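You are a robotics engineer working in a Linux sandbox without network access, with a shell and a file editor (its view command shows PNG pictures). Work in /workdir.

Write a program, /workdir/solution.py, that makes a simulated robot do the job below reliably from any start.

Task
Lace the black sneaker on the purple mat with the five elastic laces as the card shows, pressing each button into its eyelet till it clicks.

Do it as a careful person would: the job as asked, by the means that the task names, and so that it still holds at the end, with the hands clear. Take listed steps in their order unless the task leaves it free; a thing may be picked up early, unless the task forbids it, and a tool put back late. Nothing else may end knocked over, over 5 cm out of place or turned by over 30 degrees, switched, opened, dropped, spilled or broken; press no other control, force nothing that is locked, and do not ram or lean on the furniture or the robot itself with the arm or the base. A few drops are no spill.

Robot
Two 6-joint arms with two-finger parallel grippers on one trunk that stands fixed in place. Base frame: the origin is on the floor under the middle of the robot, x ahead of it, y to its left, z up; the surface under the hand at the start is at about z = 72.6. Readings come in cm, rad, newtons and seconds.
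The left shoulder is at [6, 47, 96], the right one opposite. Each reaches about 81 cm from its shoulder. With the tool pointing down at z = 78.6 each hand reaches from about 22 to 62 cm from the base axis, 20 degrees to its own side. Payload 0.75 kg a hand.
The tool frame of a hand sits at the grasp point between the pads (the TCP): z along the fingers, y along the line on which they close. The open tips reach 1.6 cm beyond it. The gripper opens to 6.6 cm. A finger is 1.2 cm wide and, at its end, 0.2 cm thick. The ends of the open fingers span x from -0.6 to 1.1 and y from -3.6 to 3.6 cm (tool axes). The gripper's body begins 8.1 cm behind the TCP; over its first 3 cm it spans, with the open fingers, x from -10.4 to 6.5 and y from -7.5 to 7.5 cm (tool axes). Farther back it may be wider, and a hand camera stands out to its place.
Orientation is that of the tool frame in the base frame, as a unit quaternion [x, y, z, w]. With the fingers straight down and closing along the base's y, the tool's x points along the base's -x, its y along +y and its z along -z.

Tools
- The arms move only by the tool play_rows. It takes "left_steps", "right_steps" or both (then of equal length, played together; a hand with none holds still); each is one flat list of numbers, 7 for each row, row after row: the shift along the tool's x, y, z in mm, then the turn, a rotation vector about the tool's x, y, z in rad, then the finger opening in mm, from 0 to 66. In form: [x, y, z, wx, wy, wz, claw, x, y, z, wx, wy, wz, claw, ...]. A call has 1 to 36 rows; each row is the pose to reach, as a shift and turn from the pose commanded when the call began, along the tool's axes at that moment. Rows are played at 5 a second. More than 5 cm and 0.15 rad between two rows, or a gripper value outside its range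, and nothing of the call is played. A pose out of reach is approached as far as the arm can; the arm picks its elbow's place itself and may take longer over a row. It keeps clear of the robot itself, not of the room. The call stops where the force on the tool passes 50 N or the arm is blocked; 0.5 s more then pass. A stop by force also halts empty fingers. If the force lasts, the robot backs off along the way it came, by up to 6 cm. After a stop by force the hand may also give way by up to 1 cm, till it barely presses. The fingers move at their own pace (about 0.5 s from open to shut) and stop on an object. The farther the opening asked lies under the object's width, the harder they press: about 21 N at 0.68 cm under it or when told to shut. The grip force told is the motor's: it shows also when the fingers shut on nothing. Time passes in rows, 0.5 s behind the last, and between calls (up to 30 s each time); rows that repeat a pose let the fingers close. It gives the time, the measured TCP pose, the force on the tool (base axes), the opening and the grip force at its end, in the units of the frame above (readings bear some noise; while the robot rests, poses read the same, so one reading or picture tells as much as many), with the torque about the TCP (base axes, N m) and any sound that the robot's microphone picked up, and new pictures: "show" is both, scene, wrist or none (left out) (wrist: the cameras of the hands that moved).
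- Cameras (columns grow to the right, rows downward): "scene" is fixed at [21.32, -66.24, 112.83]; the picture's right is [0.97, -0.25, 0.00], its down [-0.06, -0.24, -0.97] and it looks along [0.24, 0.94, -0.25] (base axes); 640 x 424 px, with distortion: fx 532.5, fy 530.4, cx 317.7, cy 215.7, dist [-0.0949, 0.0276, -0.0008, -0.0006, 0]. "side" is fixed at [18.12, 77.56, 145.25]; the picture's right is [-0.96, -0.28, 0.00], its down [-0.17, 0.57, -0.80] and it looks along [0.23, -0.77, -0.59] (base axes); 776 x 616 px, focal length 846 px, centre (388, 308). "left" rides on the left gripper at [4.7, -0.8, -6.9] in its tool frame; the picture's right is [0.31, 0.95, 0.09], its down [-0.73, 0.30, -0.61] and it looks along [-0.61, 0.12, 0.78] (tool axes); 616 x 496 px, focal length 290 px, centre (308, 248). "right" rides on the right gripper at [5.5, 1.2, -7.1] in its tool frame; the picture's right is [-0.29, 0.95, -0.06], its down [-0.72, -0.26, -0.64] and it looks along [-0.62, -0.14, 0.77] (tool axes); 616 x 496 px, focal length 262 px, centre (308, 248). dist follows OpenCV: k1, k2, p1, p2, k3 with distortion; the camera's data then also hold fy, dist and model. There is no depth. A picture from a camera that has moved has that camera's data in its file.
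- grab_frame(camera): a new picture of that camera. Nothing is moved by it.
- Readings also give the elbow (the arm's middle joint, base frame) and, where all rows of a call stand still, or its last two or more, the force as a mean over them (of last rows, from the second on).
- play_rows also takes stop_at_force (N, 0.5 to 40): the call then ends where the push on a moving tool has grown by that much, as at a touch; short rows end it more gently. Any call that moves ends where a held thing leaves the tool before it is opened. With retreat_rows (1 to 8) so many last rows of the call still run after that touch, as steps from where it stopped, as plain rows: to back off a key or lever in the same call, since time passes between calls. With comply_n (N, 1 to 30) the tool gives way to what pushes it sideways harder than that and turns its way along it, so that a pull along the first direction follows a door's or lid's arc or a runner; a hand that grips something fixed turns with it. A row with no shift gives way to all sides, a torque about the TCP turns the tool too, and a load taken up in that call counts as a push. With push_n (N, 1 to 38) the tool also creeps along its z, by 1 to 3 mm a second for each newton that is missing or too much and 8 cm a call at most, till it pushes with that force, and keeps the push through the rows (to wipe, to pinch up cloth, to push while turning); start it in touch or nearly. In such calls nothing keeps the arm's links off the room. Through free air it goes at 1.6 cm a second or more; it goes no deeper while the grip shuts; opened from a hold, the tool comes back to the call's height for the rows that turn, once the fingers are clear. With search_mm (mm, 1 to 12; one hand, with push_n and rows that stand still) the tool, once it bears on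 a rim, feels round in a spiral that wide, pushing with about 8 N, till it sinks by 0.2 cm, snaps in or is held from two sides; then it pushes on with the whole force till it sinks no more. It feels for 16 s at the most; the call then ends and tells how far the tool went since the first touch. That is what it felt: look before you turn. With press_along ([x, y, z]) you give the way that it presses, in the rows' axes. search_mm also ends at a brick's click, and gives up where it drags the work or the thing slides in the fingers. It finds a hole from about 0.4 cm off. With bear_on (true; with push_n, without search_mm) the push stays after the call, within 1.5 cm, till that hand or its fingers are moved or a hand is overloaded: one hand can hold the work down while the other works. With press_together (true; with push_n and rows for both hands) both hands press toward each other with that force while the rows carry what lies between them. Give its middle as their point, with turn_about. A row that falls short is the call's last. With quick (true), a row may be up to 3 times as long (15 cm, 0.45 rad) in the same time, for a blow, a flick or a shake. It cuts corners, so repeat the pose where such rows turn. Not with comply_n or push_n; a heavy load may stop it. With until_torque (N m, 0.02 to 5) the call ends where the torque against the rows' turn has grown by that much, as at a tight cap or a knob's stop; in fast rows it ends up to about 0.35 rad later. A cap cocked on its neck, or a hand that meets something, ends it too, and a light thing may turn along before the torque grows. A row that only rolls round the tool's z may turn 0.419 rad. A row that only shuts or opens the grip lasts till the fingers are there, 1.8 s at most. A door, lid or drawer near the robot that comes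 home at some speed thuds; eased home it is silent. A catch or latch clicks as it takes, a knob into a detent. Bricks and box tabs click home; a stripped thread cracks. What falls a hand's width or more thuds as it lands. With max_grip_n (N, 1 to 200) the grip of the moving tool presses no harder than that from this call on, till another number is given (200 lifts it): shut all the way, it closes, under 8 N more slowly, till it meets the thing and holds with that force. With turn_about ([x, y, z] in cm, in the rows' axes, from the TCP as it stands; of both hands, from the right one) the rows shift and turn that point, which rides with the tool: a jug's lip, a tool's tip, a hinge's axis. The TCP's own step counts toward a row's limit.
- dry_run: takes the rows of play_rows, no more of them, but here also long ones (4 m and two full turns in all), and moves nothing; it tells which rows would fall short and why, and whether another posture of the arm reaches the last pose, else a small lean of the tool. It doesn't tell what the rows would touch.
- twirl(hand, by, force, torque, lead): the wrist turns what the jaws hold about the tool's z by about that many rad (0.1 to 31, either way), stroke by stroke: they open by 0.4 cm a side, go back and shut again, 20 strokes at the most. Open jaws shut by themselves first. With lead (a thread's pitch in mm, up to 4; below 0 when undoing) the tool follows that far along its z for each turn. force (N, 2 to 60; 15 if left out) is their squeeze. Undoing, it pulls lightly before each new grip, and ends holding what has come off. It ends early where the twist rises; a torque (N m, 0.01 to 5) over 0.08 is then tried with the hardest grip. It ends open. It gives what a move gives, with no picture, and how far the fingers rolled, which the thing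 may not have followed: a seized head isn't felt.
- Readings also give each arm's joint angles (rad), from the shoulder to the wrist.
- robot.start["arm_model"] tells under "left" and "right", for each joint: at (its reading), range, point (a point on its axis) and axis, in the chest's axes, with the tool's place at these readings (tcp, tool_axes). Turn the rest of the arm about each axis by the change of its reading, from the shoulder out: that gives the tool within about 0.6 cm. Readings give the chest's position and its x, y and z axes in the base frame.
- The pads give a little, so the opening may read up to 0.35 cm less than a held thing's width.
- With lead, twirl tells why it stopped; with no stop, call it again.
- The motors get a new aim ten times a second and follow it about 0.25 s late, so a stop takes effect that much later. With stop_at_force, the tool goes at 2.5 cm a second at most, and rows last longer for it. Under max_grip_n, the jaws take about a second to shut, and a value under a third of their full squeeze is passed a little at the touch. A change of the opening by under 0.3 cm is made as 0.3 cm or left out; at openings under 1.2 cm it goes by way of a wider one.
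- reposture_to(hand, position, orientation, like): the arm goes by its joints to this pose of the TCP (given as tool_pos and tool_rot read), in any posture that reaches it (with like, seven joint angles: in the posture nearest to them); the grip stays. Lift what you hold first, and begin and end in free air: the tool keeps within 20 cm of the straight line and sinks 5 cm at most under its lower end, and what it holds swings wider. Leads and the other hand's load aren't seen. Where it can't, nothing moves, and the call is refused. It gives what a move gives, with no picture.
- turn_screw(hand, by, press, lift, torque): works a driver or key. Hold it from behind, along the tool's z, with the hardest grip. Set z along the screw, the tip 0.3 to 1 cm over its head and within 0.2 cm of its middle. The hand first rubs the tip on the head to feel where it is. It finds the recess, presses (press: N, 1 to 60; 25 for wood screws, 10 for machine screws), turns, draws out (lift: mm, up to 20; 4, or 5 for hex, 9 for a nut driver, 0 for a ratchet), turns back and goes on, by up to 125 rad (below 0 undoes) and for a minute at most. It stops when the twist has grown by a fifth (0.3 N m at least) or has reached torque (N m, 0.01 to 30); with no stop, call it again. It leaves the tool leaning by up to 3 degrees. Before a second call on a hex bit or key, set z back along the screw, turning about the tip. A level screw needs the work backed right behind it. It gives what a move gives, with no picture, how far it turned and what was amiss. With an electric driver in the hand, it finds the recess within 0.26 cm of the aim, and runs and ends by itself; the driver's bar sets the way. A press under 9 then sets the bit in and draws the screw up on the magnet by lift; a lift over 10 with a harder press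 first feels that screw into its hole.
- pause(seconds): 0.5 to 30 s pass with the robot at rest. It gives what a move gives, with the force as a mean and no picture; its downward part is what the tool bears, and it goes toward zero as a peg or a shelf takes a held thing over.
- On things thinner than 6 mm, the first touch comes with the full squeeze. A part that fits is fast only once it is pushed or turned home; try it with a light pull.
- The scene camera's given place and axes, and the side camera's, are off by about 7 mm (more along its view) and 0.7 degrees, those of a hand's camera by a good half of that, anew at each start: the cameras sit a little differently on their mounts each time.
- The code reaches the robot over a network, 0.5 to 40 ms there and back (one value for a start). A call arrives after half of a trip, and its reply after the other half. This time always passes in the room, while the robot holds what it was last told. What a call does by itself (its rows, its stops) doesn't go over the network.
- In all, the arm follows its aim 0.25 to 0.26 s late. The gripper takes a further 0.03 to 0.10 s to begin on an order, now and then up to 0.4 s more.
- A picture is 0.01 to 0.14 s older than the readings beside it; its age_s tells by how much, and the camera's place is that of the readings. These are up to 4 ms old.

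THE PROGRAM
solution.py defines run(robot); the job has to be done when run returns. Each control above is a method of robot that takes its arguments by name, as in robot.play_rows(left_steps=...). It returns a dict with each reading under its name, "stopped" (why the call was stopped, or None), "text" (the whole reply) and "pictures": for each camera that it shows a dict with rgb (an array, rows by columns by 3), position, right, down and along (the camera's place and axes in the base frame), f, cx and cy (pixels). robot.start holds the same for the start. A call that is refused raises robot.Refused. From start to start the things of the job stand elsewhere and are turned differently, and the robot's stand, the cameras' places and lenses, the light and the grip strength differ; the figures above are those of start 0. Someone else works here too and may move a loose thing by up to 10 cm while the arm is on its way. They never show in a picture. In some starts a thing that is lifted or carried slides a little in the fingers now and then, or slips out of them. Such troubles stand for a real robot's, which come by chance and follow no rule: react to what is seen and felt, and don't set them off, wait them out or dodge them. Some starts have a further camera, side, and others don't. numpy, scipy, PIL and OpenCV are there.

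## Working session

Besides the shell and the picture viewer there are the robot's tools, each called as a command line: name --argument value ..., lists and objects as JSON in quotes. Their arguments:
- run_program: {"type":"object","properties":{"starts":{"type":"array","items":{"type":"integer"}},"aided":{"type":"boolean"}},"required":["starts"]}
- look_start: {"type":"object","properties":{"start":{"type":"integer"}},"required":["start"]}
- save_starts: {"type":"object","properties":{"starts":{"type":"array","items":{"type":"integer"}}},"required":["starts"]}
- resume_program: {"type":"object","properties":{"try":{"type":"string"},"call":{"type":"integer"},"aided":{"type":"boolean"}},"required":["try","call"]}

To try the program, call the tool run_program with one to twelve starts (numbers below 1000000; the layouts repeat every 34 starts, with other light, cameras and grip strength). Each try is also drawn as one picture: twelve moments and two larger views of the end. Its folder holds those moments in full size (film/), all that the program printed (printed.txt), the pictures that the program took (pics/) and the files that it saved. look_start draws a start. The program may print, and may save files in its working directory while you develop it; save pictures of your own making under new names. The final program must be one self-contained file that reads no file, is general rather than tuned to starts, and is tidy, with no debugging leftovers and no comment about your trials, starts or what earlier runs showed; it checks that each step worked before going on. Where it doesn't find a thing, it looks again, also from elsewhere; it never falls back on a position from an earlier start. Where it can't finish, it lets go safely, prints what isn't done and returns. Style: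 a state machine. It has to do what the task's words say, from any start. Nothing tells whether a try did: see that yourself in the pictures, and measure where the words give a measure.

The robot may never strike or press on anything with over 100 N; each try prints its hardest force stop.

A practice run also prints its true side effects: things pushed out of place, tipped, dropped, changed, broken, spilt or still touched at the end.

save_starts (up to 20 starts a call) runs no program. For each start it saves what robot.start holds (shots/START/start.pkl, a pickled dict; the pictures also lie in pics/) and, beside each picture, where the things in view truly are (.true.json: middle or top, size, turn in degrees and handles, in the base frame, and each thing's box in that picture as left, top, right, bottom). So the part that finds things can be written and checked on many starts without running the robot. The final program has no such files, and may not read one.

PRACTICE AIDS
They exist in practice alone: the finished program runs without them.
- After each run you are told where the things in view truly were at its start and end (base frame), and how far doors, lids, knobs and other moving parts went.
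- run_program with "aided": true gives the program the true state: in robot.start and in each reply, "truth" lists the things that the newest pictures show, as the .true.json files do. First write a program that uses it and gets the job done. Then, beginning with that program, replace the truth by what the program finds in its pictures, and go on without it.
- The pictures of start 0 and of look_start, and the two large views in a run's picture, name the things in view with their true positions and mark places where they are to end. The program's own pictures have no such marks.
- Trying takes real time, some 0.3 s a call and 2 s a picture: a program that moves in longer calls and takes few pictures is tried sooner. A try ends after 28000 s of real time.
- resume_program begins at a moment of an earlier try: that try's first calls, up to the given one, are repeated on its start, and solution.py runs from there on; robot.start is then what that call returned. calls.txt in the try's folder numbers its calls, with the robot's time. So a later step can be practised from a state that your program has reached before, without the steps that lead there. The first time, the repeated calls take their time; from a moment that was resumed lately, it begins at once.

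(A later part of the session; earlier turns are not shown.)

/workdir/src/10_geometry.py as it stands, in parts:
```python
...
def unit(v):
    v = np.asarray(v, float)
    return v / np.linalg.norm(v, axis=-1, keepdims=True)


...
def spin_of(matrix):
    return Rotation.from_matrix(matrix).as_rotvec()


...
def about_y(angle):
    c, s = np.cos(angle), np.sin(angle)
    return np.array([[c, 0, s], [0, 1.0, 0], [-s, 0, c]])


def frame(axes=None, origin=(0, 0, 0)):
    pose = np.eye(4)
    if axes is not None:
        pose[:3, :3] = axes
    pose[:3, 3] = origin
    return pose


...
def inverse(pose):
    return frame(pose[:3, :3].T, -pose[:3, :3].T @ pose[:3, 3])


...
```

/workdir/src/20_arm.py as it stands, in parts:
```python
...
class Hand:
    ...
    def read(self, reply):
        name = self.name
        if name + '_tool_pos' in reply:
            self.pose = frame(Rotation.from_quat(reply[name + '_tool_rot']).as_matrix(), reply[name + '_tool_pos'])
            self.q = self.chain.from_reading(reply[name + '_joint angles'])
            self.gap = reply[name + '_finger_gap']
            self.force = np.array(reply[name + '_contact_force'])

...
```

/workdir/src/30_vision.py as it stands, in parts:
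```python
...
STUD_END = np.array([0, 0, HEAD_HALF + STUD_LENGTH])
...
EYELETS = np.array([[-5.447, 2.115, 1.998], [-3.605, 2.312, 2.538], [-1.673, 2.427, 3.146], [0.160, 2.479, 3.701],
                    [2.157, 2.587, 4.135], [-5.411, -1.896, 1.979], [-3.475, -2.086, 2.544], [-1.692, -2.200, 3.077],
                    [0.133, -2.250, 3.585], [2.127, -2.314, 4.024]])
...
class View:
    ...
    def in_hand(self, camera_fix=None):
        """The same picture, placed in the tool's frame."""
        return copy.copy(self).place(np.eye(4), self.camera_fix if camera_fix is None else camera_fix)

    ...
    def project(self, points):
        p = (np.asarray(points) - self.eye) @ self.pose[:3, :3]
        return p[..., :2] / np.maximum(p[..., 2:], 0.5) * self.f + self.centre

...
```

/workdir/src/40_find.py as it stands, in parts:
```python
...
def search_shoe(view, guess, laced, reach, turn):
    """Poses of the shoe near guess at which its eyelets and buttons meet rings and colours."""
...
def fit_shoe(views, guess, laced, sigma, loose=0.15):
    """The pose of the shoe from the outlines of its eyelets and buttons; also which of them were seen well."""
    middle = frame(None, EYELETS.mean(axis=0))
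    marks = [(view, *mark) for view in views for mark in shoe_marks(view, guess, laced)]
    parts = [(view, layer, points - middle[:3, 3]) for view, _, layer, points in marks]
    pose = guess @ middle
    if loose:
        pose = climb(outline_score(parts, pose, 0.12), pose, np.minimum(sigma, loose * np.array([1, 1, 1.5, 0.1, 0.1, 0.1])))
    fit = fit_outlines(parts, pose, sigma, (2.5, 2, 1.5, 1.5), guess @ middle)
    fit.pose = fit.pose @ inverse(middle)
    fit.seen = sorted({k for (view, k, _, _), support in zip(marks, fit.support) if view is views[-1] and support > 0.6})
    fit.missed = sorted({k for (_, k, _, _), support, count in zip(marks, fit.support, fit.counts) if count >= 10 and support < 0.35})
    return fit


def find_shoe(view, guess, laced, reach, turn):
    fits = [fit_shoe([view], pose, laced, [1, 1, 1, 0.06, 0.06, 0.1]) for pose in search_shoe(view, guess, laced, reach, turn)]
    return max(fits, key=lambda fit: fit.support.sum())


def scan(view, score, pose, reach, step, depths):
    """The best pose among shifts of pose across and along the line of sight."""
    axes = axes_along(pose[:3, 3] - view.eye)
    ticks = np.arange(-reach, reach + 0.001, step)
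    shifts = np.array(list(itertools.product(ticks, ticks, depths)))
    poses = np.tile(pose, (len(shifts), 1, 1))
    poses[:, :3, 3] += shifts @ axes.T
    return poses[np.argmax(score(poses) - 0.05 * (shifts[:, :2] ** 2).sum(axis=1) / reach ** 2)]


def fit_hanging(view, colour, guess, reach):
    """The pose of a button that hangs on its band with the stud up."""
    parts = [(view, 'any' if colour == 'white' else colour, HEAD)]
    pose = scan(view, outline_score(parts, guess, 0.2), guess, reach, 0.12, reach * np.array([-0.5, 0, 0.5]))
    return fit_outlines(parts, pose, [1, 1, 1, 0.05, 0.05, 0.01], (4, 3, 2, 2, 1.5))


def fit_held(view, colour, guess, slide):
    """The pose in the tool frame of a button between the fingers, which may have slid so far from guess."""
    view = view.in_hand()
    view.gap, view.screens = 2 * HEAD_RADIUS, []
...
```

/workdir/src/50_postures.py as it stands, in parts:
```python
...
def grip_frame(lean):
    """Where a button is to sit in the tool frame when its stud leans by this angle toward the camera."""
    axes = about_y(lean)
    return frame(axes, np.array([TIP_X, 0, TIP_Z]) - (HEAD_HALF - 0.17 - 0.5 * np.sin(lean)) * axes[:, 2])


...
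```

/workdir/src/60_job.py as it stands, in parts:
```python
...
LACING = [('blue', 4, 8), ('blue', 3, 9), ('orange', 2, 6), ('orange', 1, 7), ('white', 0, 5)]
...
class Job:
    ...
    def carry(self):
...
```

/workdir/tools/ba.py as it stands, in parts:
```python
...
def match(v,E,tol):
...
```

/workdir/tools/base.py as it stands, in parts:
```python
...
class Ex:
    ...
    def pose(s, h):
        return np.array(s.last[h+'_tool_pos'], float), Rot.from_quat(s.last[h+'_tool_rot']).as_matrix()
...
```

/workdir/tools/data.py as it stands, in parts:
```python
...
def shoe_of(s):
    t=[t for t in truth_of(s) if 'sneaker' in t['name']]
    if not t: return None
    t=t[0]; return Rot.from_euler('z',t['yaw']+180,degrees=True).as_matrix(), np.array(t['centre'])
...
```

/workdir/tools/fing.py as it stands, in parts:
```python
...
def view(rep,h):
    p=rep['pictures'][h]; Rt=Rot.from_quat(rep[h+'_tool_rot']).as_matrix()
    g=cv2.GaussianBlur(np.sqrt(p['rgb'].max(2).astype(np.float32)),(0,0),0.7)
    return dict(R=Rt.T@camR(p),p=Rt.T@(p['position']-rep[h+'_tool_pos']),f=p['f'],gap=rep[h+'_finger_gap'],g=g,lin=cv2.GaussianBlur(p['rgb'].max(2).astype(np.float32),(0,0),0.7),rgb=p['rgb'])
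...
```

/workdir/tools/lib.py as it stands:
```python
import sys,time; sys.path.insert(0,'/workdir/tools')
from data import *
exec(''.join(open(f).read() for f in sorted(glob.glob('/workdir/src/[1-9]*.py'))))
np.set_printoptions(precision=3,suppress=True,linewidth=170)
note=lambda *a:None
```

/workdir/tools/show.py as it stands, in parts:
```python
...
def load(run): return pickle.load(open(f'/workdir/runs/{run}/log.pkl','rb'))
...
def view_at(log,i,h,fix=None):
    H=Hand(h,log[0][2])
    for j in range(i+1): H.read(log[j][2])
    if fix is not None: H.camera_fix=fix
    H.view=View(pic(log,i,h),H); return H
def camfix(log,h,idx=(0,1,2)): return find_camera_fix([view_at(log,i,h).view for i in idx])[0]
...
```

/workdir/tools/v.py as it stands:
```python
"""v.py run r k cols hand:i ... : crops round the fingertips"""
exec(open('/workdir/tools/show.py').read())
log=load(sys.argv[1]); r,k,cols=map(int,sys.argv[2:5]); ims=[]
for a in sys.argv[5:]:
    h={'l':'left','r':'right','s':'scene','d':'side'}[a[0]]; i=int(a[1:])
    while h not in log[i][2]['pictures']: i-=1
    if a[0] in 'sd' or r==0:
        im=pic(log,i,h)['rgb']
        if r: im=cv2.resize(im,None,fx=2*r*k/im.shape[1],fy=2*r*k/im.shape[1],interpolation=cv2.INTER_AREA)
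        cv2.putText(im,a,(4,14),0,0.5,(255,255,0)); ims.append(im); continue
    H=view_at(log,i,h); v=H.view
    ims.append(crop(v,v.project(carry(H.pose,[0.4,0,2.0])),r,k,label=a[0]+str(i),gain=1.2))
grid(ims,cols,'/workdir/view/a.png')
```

View /workdir/view/b.png

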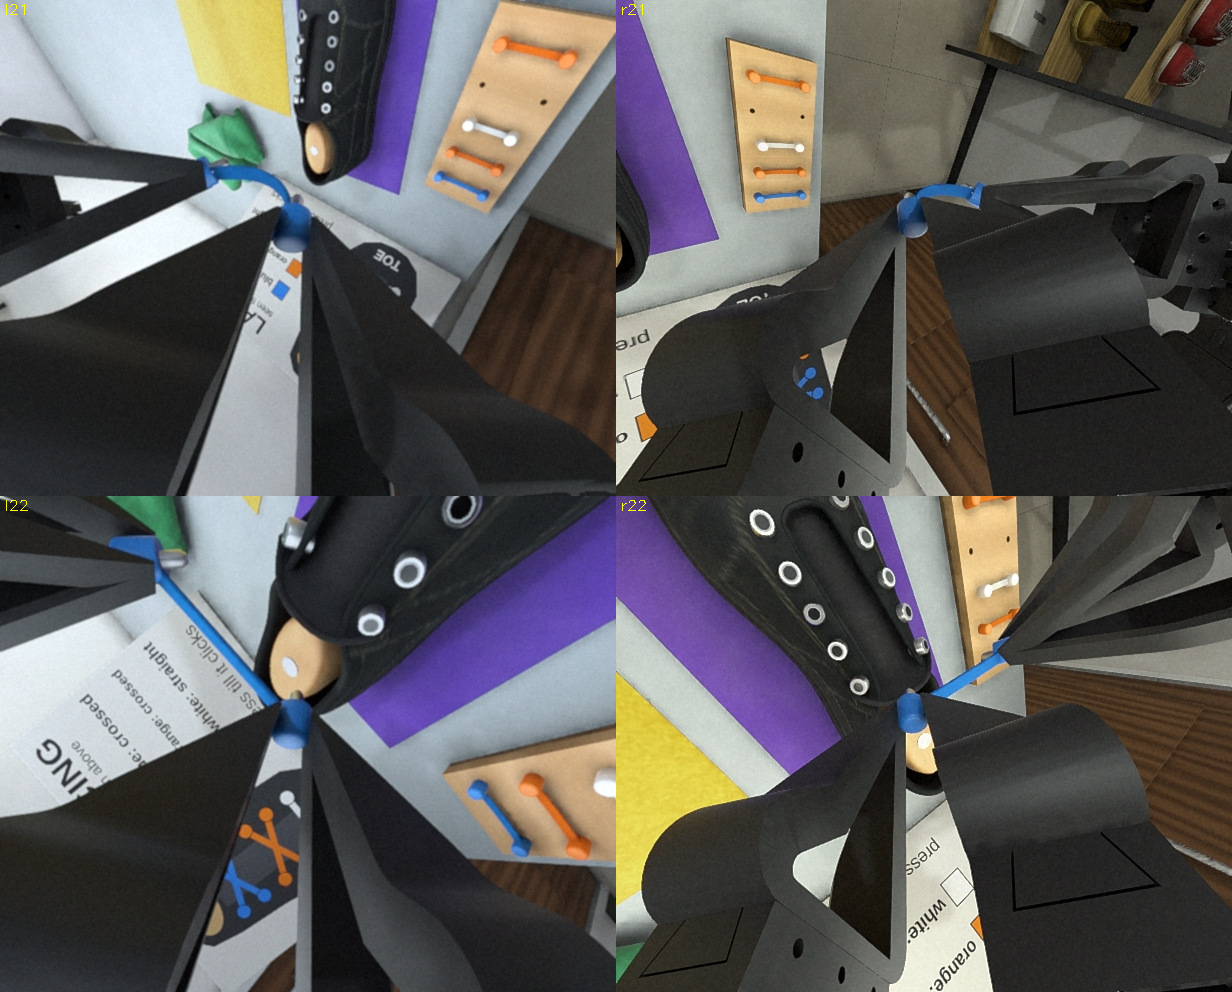

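View /workdir/view/a.png

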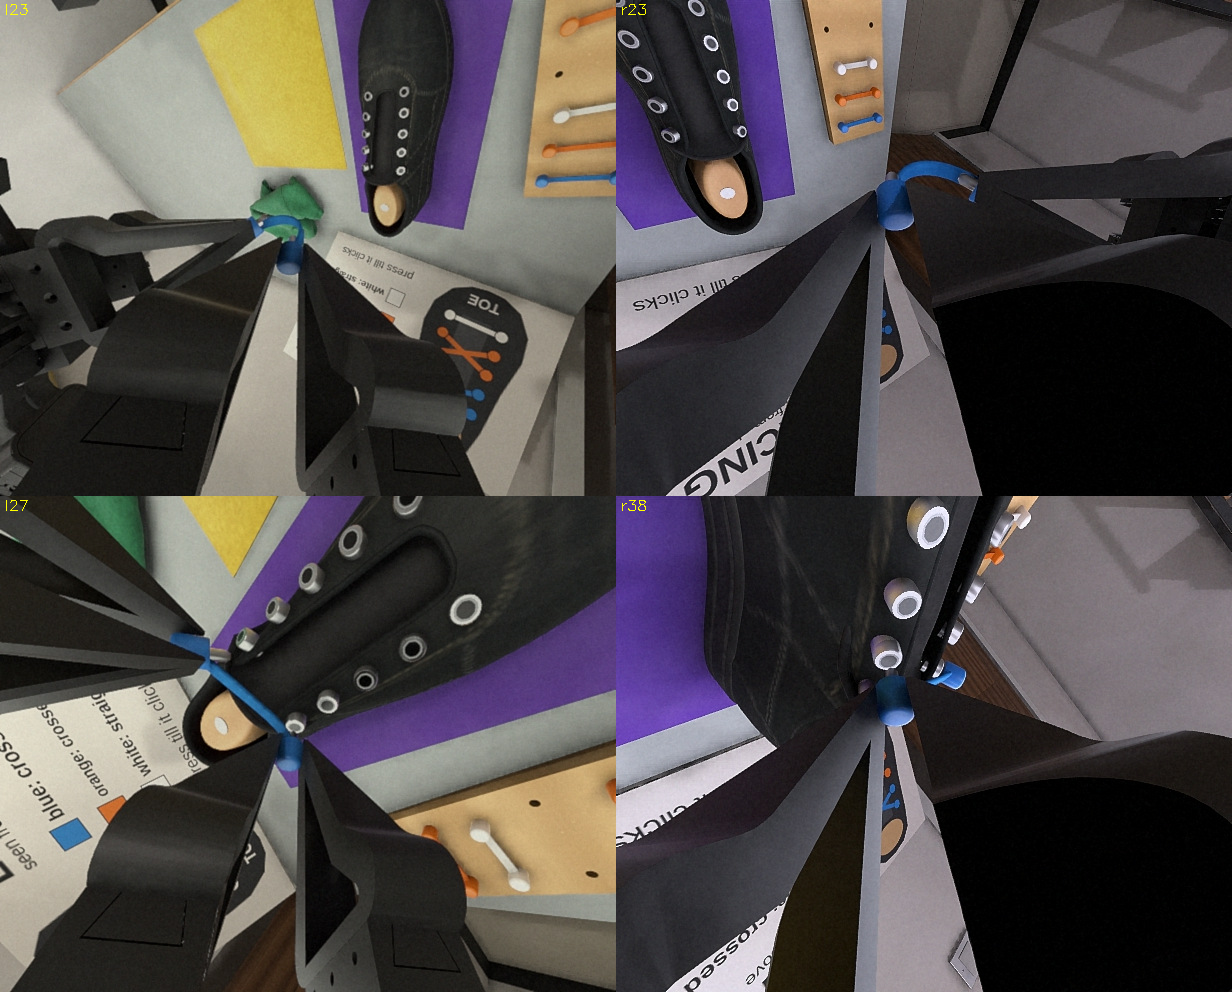

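```bash
cd /workdir; grep -l search_mm tools/*.py; grep -E " (aim|enter|push|CLICK|back)" runs/016_start9/debug.txt | sed -E 's/ t=[0-9.]*//; s/ F \[[^]]*\]//; s/  +/ /g' | sed -n 20,150p
```

```text
[75] CLICK 3 0 12
[82] aim1.4 9 tip [ 0.12 -0.08 -1.28] ([44.6, -7.4, 82.5], 41)
[83] aim1.0 9 tip [-0.1 -0.01 -0.99] ([44.8, -7.2, 82.4], 41)
[84] enter 9 tip [-0.02 0.16 -0.53] ([44.8, -6.7, 82.1], 41)
[85] push4 9 tip [-0.15 0.03 -0.32] ([44.8, -6.7, 81.9], 41)
[86] push8 9 tip [-0.08 0. -0.22] ([44.8, -6.6, 81.8], 41)
[87] push12 9 tip [-0.13 -0. 0.01] ([44.9, -6.5, 81.6], 42)
[87] CLICK 9 0 12
[113] aim1.4 2 tip [ 0.13 0.22 -1.36] ([40.4, -0.8, 82.0], 20)
[114] aim1.0 2 tip [ 0.04 -0.03 -1.03] ([40.6, -1.2, 81.8], 21)
[115] enter 2 tip [ 0.05 -0.1 -0.53] ([40.7, -1.3, 81.4], 21)
[116] push4 2 tip [ 0.04 -0.1 -0.51] ([40.7, -1.4, 81.3], 21)
[117] push8 2 tip [ 0.04 -0.12 -0.54] ([40.7, -1.4, 81.3], 20)
[118] push12 2 tip [ 0.02 -0.12 -0.52] ([40.8, -1.4, 81.3], 20)
[119] push16 2 tip [ 0.02 -0.1 -0.49] ([40.8, -1.4, 81.3], 19)
[120] push20 2 tip [-0.03 -0.11 -0.46] ([40.8, -1.4, 81.3], 19)
[121] back 2 tip [-0.12 -0.1 -2.07] ([40.6, -1.0, 82.8], 19)
[122] aim1.4 2 tip [ 0.2 0.08 -1.38] ([40.5, -1.0, 82.0], 19)
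[123] aim1.0 2 tip [ 0.14 0.07 -0.89] ([40.6, -1.2, 81.5], 20)
[124] aim0.95 2 tip [ 0.06 -0.04 -0.95] ([40.7, -1.3, 81.7], 20)
[125] enter 2 tip [-0.07 -0.23 -0.67] ([42.9, -1.4, 81.4], 26)
[126] push4 2 tip [-0.05 -0.21 -0.61] ([42.9, -1.4, 81.4], 26)
[127] push8 2 tip [-0.04 -0.22 -0.61] ([42.9, -1.4, 81.4], 26)
[128] push12 2 tip [-0.16 -0.22 -0.62] ([42.9, -1.4, 81.4], 26)
[129] push16 2 tip [-0.15 -0.2 -0.7 ] ([42.9, -1.4, 81.4], 26)
[130] push20 2 tip [-0.2 -0.2 -0.68] ([42.9, -1.4, 81.4], 26)
[131] back 2 tip [-0.19 -0.26 -2.26] ([40.9, -1.1, 83.0], 19)
[132] aim1.4 2 tip [ 0.08 -0.32 -1.67] ([40.7, -1.4, 82.4], 19)
[133] aim1.0 2 tip [ 0.05 -0.1 -1.03] ([40.9, -1.3, 81.7], 20)
[134] enter 2 tip [-0.16 -0.05 -0.64] ([42.9, -1.4, 81.4], 25)
[135] push4 2 tip [-0.17 -0.1 -0.61] ([42.9, -1.4, 81.4], 25)
[136] push8 2 tip [-0.16 -0.02 -0.36] ([42.9, -1.4, 81.4], 25)
[137] push12 2 tip [-0.13 -0.01 -0.11] ([42.9, -1.5, 81.4], 25)
[137] CLICK 2 2 12
[144] aim1.4 6 tip [ 0.19 -0.05 -1.39] ([38.9, -6.7, 81.5], 17)
[145] aim1.0 6 tip [ 0. 0.04 -1.17] ([39.1, -6.5, 81.3], 17)
[146] enter 6 tip [-0.05 0.14 -0.57] ([39.2, -6.2, 80.8], 17)
[147] push4 6 tip [-0.05 0.11 -0.54] ([39.3, -6.3, 80.7], 16)
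[148] push8 6 tip [-0.13 -0.02 -0.27] ([39.3, -6.3, 80.5], 16)
[149] push12 6 tip [-0.11 -0.02 0.01] ([39.3, -6.3, 80.3], 16)
[150] push16 6 tip [-0.15 -0.04 0.23] ([39.4, -6.2, 80.1], 16)
[150] CLICK 6 0 16
[174] aim1.4 1 tip [-0.02 -0.14 -1.58] ([39.1, -1.5, 81.5], 17)
[175] aim1.0 1 tip [ 0.07 0.01 -0.94] ([39.1, -1.5, 80.9], 17)
[176] enter 1 tip [ 0.05 -0.14 -0.69] ([39.1, -1.7, 80.7], 18)
[177] push4 1 tip [ 0.09 -0.13 -0.66] ([39.1, -1.7, 80.7], 17)
[178] push8 1 tip [ 0.04 -0.05 -0.37] ([39.2, -1.7, 80.4], 17)
[179] push12 1 tip [ 0.01 -0.01 -0.08] ([39.2, -1.8, 80.1], 17)
[179] CLICK 1 0 12
[186] aim1.4 7 tip [ 0.2 -0.04 -1.27] ([40.7, -6.9, 82.0], 22)
[187] aim1.0 7 tip [ 0.03 0.18 -1.2 ] ([40.9, -6.7, 81.9], 23)
[188] aim0.95 7 tip [ 0.1 0.03 -1. ] ([40.9, -6.7, 81.7], 23)
[189] enter 7 tip [-0.03 -0.05 -0.41] ([41.0, -6.6, 81.2], 22)
[190] push4 7 tip [-0.14 -0.08 -0.29] ([41.1, -6.6, 81.1], 23)
[191] push8 7 tip [-0.09 -0.06 -0.15] ([41.1, -6.5, 81.0], 23)
[192] push12 7 tip [-0.1 -0.05 0.01] ([41.2, -6.4, 80.8], 22)
[192] CLICK 7 0 12
[217] aim1.4 0 tip [ 0.15 -0.09 -1.33] ([37.2, -1.9, 80.7], 15)
[218] aim1.0 0 tip [ 0.01 -0.11 -1. ] ([37.4, -1.9, 80.4], 15)
[219] enter 0 tip [-0.04 -0.09 -0.77] ([39.3, -1.8, 80.1], 15)
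[220] push4 0 tip [-0.01 -0.1 -0.81] ([39.3, -1.8, 80.1], 15)
[221] push8 0 tip [-0.01 -0.11 -0.84] ([39.3, -1.8, 80.1], 15)
[222] push12 0 tip [ 0.06 -0.09 -0.95] ([39.3, -1.8, 80.1], 15)
[223] push16 0 tip [ 0.04 -0.07 -0.99] ([39.3, -1.8, 80.1], 15)
[224] push20 0 tip [ 0.02 -0.06 -0.99] ([39.3, -1.8, 80.1], 15)
[225] back 0 tip [-0.53 -0.03 -1.92] ([37.7, -1.8, 81.4], 15)
[226] aim1.4 0 tip [-0.23 -0.2 -1.63] ([39.3, -1.8, 80.1], 15)
[227] aim1.0 0 tip [ 0.02 0.03 -0.99] ([39.3, -1.8, 80.1], 15)
[228] enter 0 tip [ 0.12 0.04 -0.85] ([39.3, -1.8, 80.1], 15)
[229] push4 0 tip [ 0.13 0.01 -0.84] ([39.3, -1.8, 80.1], 15)
[230] push8 0 tip [ 0.15 -0.01 -0.62] ([39.3, -1.8, 80.1], 15)
[231] push12 0 tip [ 0.23 0. -0.3 ] ([39.3, -1.8, 80.1], 15)
[231] CLICK 0 1 12
[238] aim1.4 5 tip [ 0.04 -0.08 -1.62] ([37.4, -6.6, 81.0], 16)
[239] aim1.0 5 tip [ 0.13 -0.2 -0.83] ([37.4, -6.5, 80.3], 15)
[240] aim0.95 5 tip [-0.2 0. -0.96] ([37.6, -6.3, 80.5], 16)
[241] aim0.9 5 tip [-0.17 0.11 -1.04] ([37.6, -6.3, 80.6], 16)
[242] enter 5 tip [-0.14 -0.01 -0.66] ([37.6, -6.3, 80.2], 16)
[243] push4 5 tip [-0.13 -0.01 -0.72] ([37.6, -6.3, 80.2], 16)
[244] push8 5 tip [-0.14 -0.02 -0.7 ] ([37.6, -6.3, 80.2], 15)
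[245] push12 5 tip [-0.14 -0.01 -0.71] ([37.7, -6.3, 80.2], 14)
[246] push16 5 tip [-0.14 -0.01 -0.71] ([37.7, -6.3, 80.2], 14)
[247] push20 5 tip [-0.14 -0.01 -0.71] ([37.7, -6.3, 80.2], 14)
[248] back 5 tip [ 0.05 0.25 -1.88] ([37.3, -6.2, 81.3], 15)
[249] aim1.4 5 tip [-0.1 -0.08 -1.21] ([37.6, -6.4, 80.7], 15)
[250] aim1.0 5 tip [-0.04 0.03 -0.94] ([37.5, -6.3, 80.4], 15)
[251] enter 5 tip [ 0.02 0.16 -0.64] ([37.5, -6.1, 80.2], 15)
[252] push4 5 tip [-0.05 -0.02 -0.48] ([37.5, -6.2, 80.0], 15)
[253] push8 5 tip [-0.16 0.04 -0.17] ([37.6, -6.2, 79.9], 15)
[254] push12 5 tip [-0.04 0.05 0.08] ([37.6, -6.1, 79.6], 15)
[254] CLICK 5 1 12
```

```bash
cd /workdir; grep -E "   held" runs/016_start9/debug.txt | sed -E 's/ t=[0-9.]*//; s/  +/ /g' | awk 'NR>128' | awk 'NR%2' | head -40; python3 tools/v.py 016_start9 50 3 4 l203 r212 l214 r214 l218 l222 l228 l231 r239 r244 r251 r254
```

```text
[249] held right 0.92 [ 0.18 -0.03 1.45] 27.549 [ 0.78 -0.05 2.6 ] [1. 0.62]
[251] held right 0.92 [ 0.18 -0.01 1.46] 27.873 [ 0.78 -0.02 2.61] [0.79 0.67]
[253] held right 0.92 [ 0.18 -0.04 1.48] 20.668 [ 0.64 -0.07 2.7 ] [0.86 0.2 ]
```

View /workdir/view/a.png

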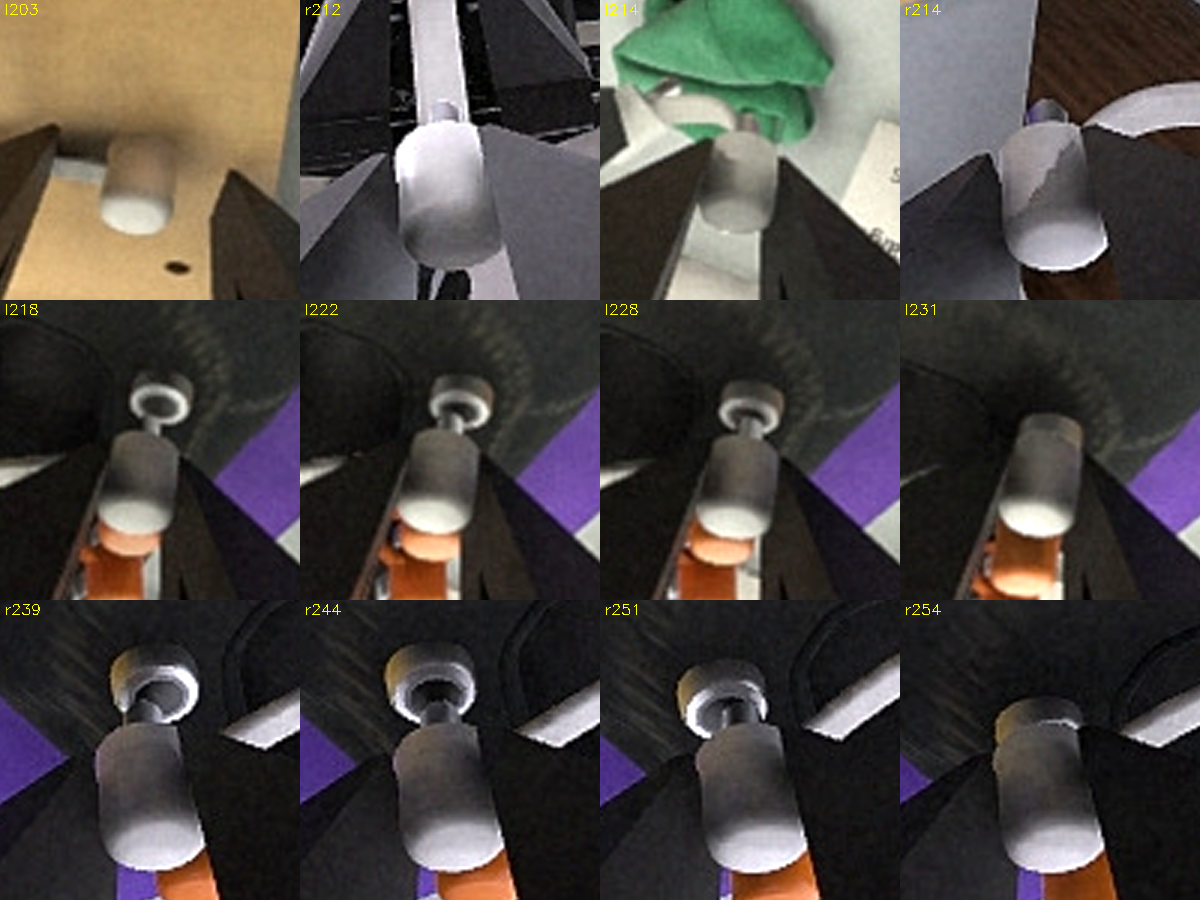

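```bash
cd /workdir; cat > tools/t_held.py <<'EOF'
exec(open('/workdir/tools/show.py').read())
import re
def periods(run):
    """(hand, colour, first held pose, [call indices with pictures while held])"""
    log=load(run); out=[]; cols=iter([c for c,_,_ in LACING for _ in (0,1)])
    for l in open(f'/workdir/runs/{run}/debug.txt'):
        m=re.match(r'\[(\d+) t=\S+\] (picked|caught) \S+ \[(.*?)\] \[(.*?)\]',l)
        if m:
            i=int(m[1]); h='left' if m[2]=='picked' else 'right'; a=np.radians(float(m[4].split()[1]))
            lean=min((0.38,0.5,0.62),key=lambda x:abs(x-a)) if h=='left' else 0.38
            held=frame(about_y(a),grip_frame(lean)[:3,3]+np.array(m[3].split(),float)); idx=[]
            for j in range(i,len(log)):
                if log[j][2].get(h+'_finger_gap',1)>1.5: break
                if h in log[j][2]['pictures']: idx.append(j)
            out.append((h,next(cols),held,idx))
    return log,out
if __name__=='__main__':
    log,P=periods('016_start9'); fix={'left':camfix(log,'left',(0,1,2,3)),'right':camfix(log,'right',(0,1))}
    for h,c,held,idx in P:
        row=[]
        for j in idx:
            v=view_at(log,j,h,fix[h]).view; f=fit_held(v,c,held,0.3); e=v.in_hand().eye
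            tip=carry(f.pose,STUD_END); ac=unit(np.cross(carry(held,STUD_END)-e,[0,1,0]))
            row.append(f'{-(tip-carry(held,STUD_END))@ac*100:.0f}/{np.degrees(spin_of(f.pose[:3,:3])[1]):.0f}')
        print(h[0],c,f'{np.degrees(spin_of(held[:3,:3])[1]):.0f}',' '.join(row))
EOF
python3 tools/t_held.py
```

```text
l blue 20 -6/22 -6/22 -8/22 -8/22 -8/21 -8/21 -6/22 -10/17 -10/20
r blue 21 10/24 4/19 12/25 12/25 15/25 10/25 10/25 10/24 4/19 -0/18 0/22
l blue 22 -1/20 4/24 2/23 6/25 3/23 3/22 3/24 -0/24 -2/22 -8/17
r blue 21 4/25 2/24 3/25 2/25 1/25 2/24 3/24 -0/24 -6/21 2/23 -2/22
l orange 20 1/20 1/20 3/24 5/21 -1/20 4/22 3/21 2/21 5/22 5/21 1/21 1/22 -7/19 -2/21 -4/20 -6/21 -2/20 0/22 -2/23 -7/20 -1/23 1/23 -10/22 -16/18 -11/20 -25/20 -4/20 -10/20 -14/19
r orange 22 11/24 16/25 11/25 10/24 12/25 12/25 13/24 13/25 12/25 10/24 9/23 9/23
l orange 21 5/25 3/21 8/22 -3/21 4/25 -6/23 -21/24 -24/24 -1/19 14/21
r orange 21 8/22 19/25 16/24 20/25 9/21 16/24 16/24 14/24 7/21 9/21 14/23 5/19
l white 21 2/20 4/21 3/21 3/21 0/21 5/23 3/22 5/22 4/22 6/24 4/24 4/24 1/22 -2/23 3/24 -2/23 -3/21 -8/18 4/24
r white 21 -7/21 -5/22 -5/24 -4/24 -4/21 -5/25 -4/24 -6/22 -7/23 -6/21 -7/21 -4/22 -8/22 -9/21 -7/22 -12/21 -6/24 -7/23 -8/21 -12/20 -13/18 -2/24
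```

```bash
cd /workdir; python3 - <<'EOF'
import re
p='src/40_find.py'; s=open(p).read()
old=s[s.index("def find_shoe("):s.index("def scan(")]
new='''def find_shoe(view, guess, laced, reach, turn):
    """The best fit of the shoe near guess; its lead tells how much better it is than any that takes one eyelet for another."""
    def fit_at(pose):
        fit = fit_shoe([view], pose, laced, min(1.0, reach / 3) * np.array([1, 1, 1, 0.08, 0.08, 0.1]))
        fit.score -= 0.5 * (shoe_gap(fit.pose, guess) / reach) ** 2
        return fit

    fits = [fit_at(pose) for pose in [guess, *search_shoe(view, guess, laced, reach, turn)]]
    best = max(fits, key=lambda fit: fit.score)
    row = (EYELETS[4] - EYELETS[0] + EYELETS[9] - EYELETS[5]) / 8
    fits += [fit_at(best.pose @ frame(None, shift)) for shift in (row, -row)]
    best = max(fits, key=lambda fit: fit.score)
    spots = view.project(carry(best.pose, EYELETS))
    pitch = np.linalg.norm(spots[4] - spots[0]) / 4
    rivals = [fit.score for fit in fits if np.median(np.linalg.norm(view.project(carry(fit.pose, EYELETS)) - spots, axis=1)) > pitch / 2]
    best.lead = best.score - max(rivals, default=0)
    return best


def shoe_gap(a, b):
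    """How far the eyelets lie apart at two poses of the shoe."""
    return np.linalg.norm(carry(a, EYELETS) - carry(b, EYELETS), axis=1).mean()


'''
s=s.replace(old,new)
s=s.replace('''    fit.missed = sorted({k for (_, k, _, _), support, count in zip(marks, fit.support, fit.counts) if count >= 10 and support < 0.35})
''','''    fit.missed = sorted({k for (_, k, _, _), support, count in zip(marks, fit.support, fit.counts) if count >= 10 and support < 0.35})
    fit.score = np.sum((fit.support - 0.45) * np.minimum(fit.counts / 12, 1) * (fit.counts >= 4))
''')
open(p,'w').write(s)
EOF
cat > tools/t_shoe.py <<'EOF'
exec(open('/workdir/tools/show.py').read())
for run,s,cases in (('016_start2',2,[('right',1,14,{}),('left',21,4,{}),('left',22,4,{}),('right',22,4,{})]),
   ('016_start9',9,[('right',1,14,{}),('left',23,4,{}),('right',23,4,{}),('left',24,4,{}),('right',36,2,{4:'blue'}),('right',38,2,{4:'blue'}),('left',68,4,{4:'blue',8:'blue'}),('right',81,2,{4:'blue',8:'blue',3:'blue'}),('right',143,2,{4:'blue',8:'blue',3:'blue',9:'blue',2:'orange'}),('right',237,2,{4:'blue',8:'blue',3:'blue',9:'blue',2:'orange',6:'orange',1:'orange',7:'orange',0:'white'}),('left',215,4,{4:'blue',8:'blue',3:'blue',9:'blue',2:'orange',6:'orange',1:'orange',7:'orange'}),('right',215,4,{4:'blue',8:'blue',3:'blue',9:'blue',2:'orange',6:'orange',1:'orange',7:'orange'})])):
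    log=load(run); fix={'left':camfix(log,'left',(0,1,2,3) if s==9 else (0,1)),'right':camfix(log,'right',(0,1))}; S=frame(*shoe_of(s))
    for h,i,reach,laced in cases:
        v=view_at(log,i,h,fix[h]).view; t=time.time(); v.screens=[(carry(grip_frame(0.38),[0,0,z]),r) for z,r in ((0,0.82),(1.1,0.27))] if i>1 else []
        f=find_shoe(v,S,laced,reach,0.7 if reach>5 else 0.2)
        print(run,h,i,carry(inverse(S)@f.pose,EYELETS.mean(0))-EYELETS.mean(0),round(f.score,2),round(f.lead,2),f.seen,f.missed,round(time.time()-t,1))
EOF
python3 tools/t_shoe.py
```

```text
016_start2 right 1 [ 0.325 -0.877 -0.276] 5.5 3.35 [0, 1, 2, 3, 4, 5, 6, 7, 8, 9] [] 0.7
016_start2 left 21 [ 0.3    0.392 -1.561] 3.48 2.39 [0, 1, 2, 3, 4, 5, 6, 7] [] 0.3
016_start2 left 22 [-0.523 -0.478 -0.283] 1.63 0.86 [2, 3, 4] [] 0.3
016_start2 right 22 [-0.488 -0.339 -0.383] 4.93 4.01 [1, 2, 3, 4, 5, 6, 7, 8, 9] [] 0.5Traceback (most recent call last):
  File "/workdir/tools/t_shoe.py", line 4, in <module>
    log=load(run); fix={'left':camfix(log,'left',(0,1,2,3) if s==9 else (0,1)),'right':camfix(log,'right',(0,1))}; S=frame(*shoe_of(s))
                                                                                                                     ~~~~~^^^^^^^^^^^^^
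TypeError: __main__.frame() argument after * must be an iterable, not NoneType
```

```bash
cd /workdir; cat tools/data.py; sed -i 's/S=frame(\*shoe_of(s))/S=frame(*shoe_of(s)) if s!=9 else frame(about_z(0.02),[42.7,-4.1,77.1])/' tools/t_shoe.py; python3 tools/t_shoe.py | tail -12
```

```text
import pickle, json, glob, numpy as np
from scipy.spatial.transform import Rotation as Rot
def truth_of(s):
    th={}
    for f in glob.glob(f'/workdir/shots/{s}/pics/*.true.json'):
        for t in json.load(open(f))['things']: th[(t['name'],tuple(t['centre']))]=t
    return list(th.values())
def shoe_of(s):
    t=[t for t in truth_of(s) if 'sneaker' in t['name']]
    if not t: return None
    t=t[0]; return Rot.from_euler('z',t['yaw']+180,degrees=True).as_matrix(), np.array(t['centre'])
def start_of(s): return pickle.load(open(f'/workdir/shots/{s}/start.pkl','rb'))
def camR(p): return np.c_[p['right'],p['down'],p['along']]
016_start9 right 1 [-1.046  0.498  0.805] 4.94 2.59 [0, 1, 2, 3, 5, 6, 7, 8, 9] [] 0.6
016_start9 left 23 [-0.772  0.307 -0.188] 4.64 2.88 [0, 1, 2, 3, 4, 5, 6, 7, 8] [] 0.4
016_start9 right 23 [0.399 0.216 0.587] 4.84 2.63 [0, 1, 2, 3, 4, 6, 7, 8, 9] [] 0.4
016_start9 left 24 [ 0.585  1.15  -0.137] 5.2 4.15 [0, 1, 2, 3, 4, 5, 6, 7, 8, 9] [] 0.4
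016_start9 right 36 [ 0.877 -0.649  0.775] 1.86 0.87 [6, 7, 8, 9] [] 0.3
016_start9 right 38 [ 0.872 -0.646  0.766] 1.25 0.42 [6, 7, 8] [] 0.2
016_start9 left 68 [ 0.503  1.138 -0.155] 4.71 4.73 [0, 1, 2, 3, 4, 5, 6, 7, 8, 9] [] 0.4
016_start9 right 81 [ 0.806 -0.682  0.605] 1.68 2.37 [3, 7, 8, 9] [] 0.3
016_start9 right 143 [ 0.14  -0.678  0.284] 2.45 3.6 [2, 3, 5, 6, 7, 9] [] 0.5
016_start9 right 237 [ 0.49  -0.885  0.091] 1.54 3.52 [0, 2, 3, 6, 8, 9] [] 0.4
016_start9 left 215 [ 0.802  1.483 -0.571] 1.49 3.72 [0, 5, 6, 7, 8] [] 0.4
016_start9 right 215 [0.433 0.217 1.148] 2.18 2.79 [0, 5, 7, 8, 9] [] 0.4
```

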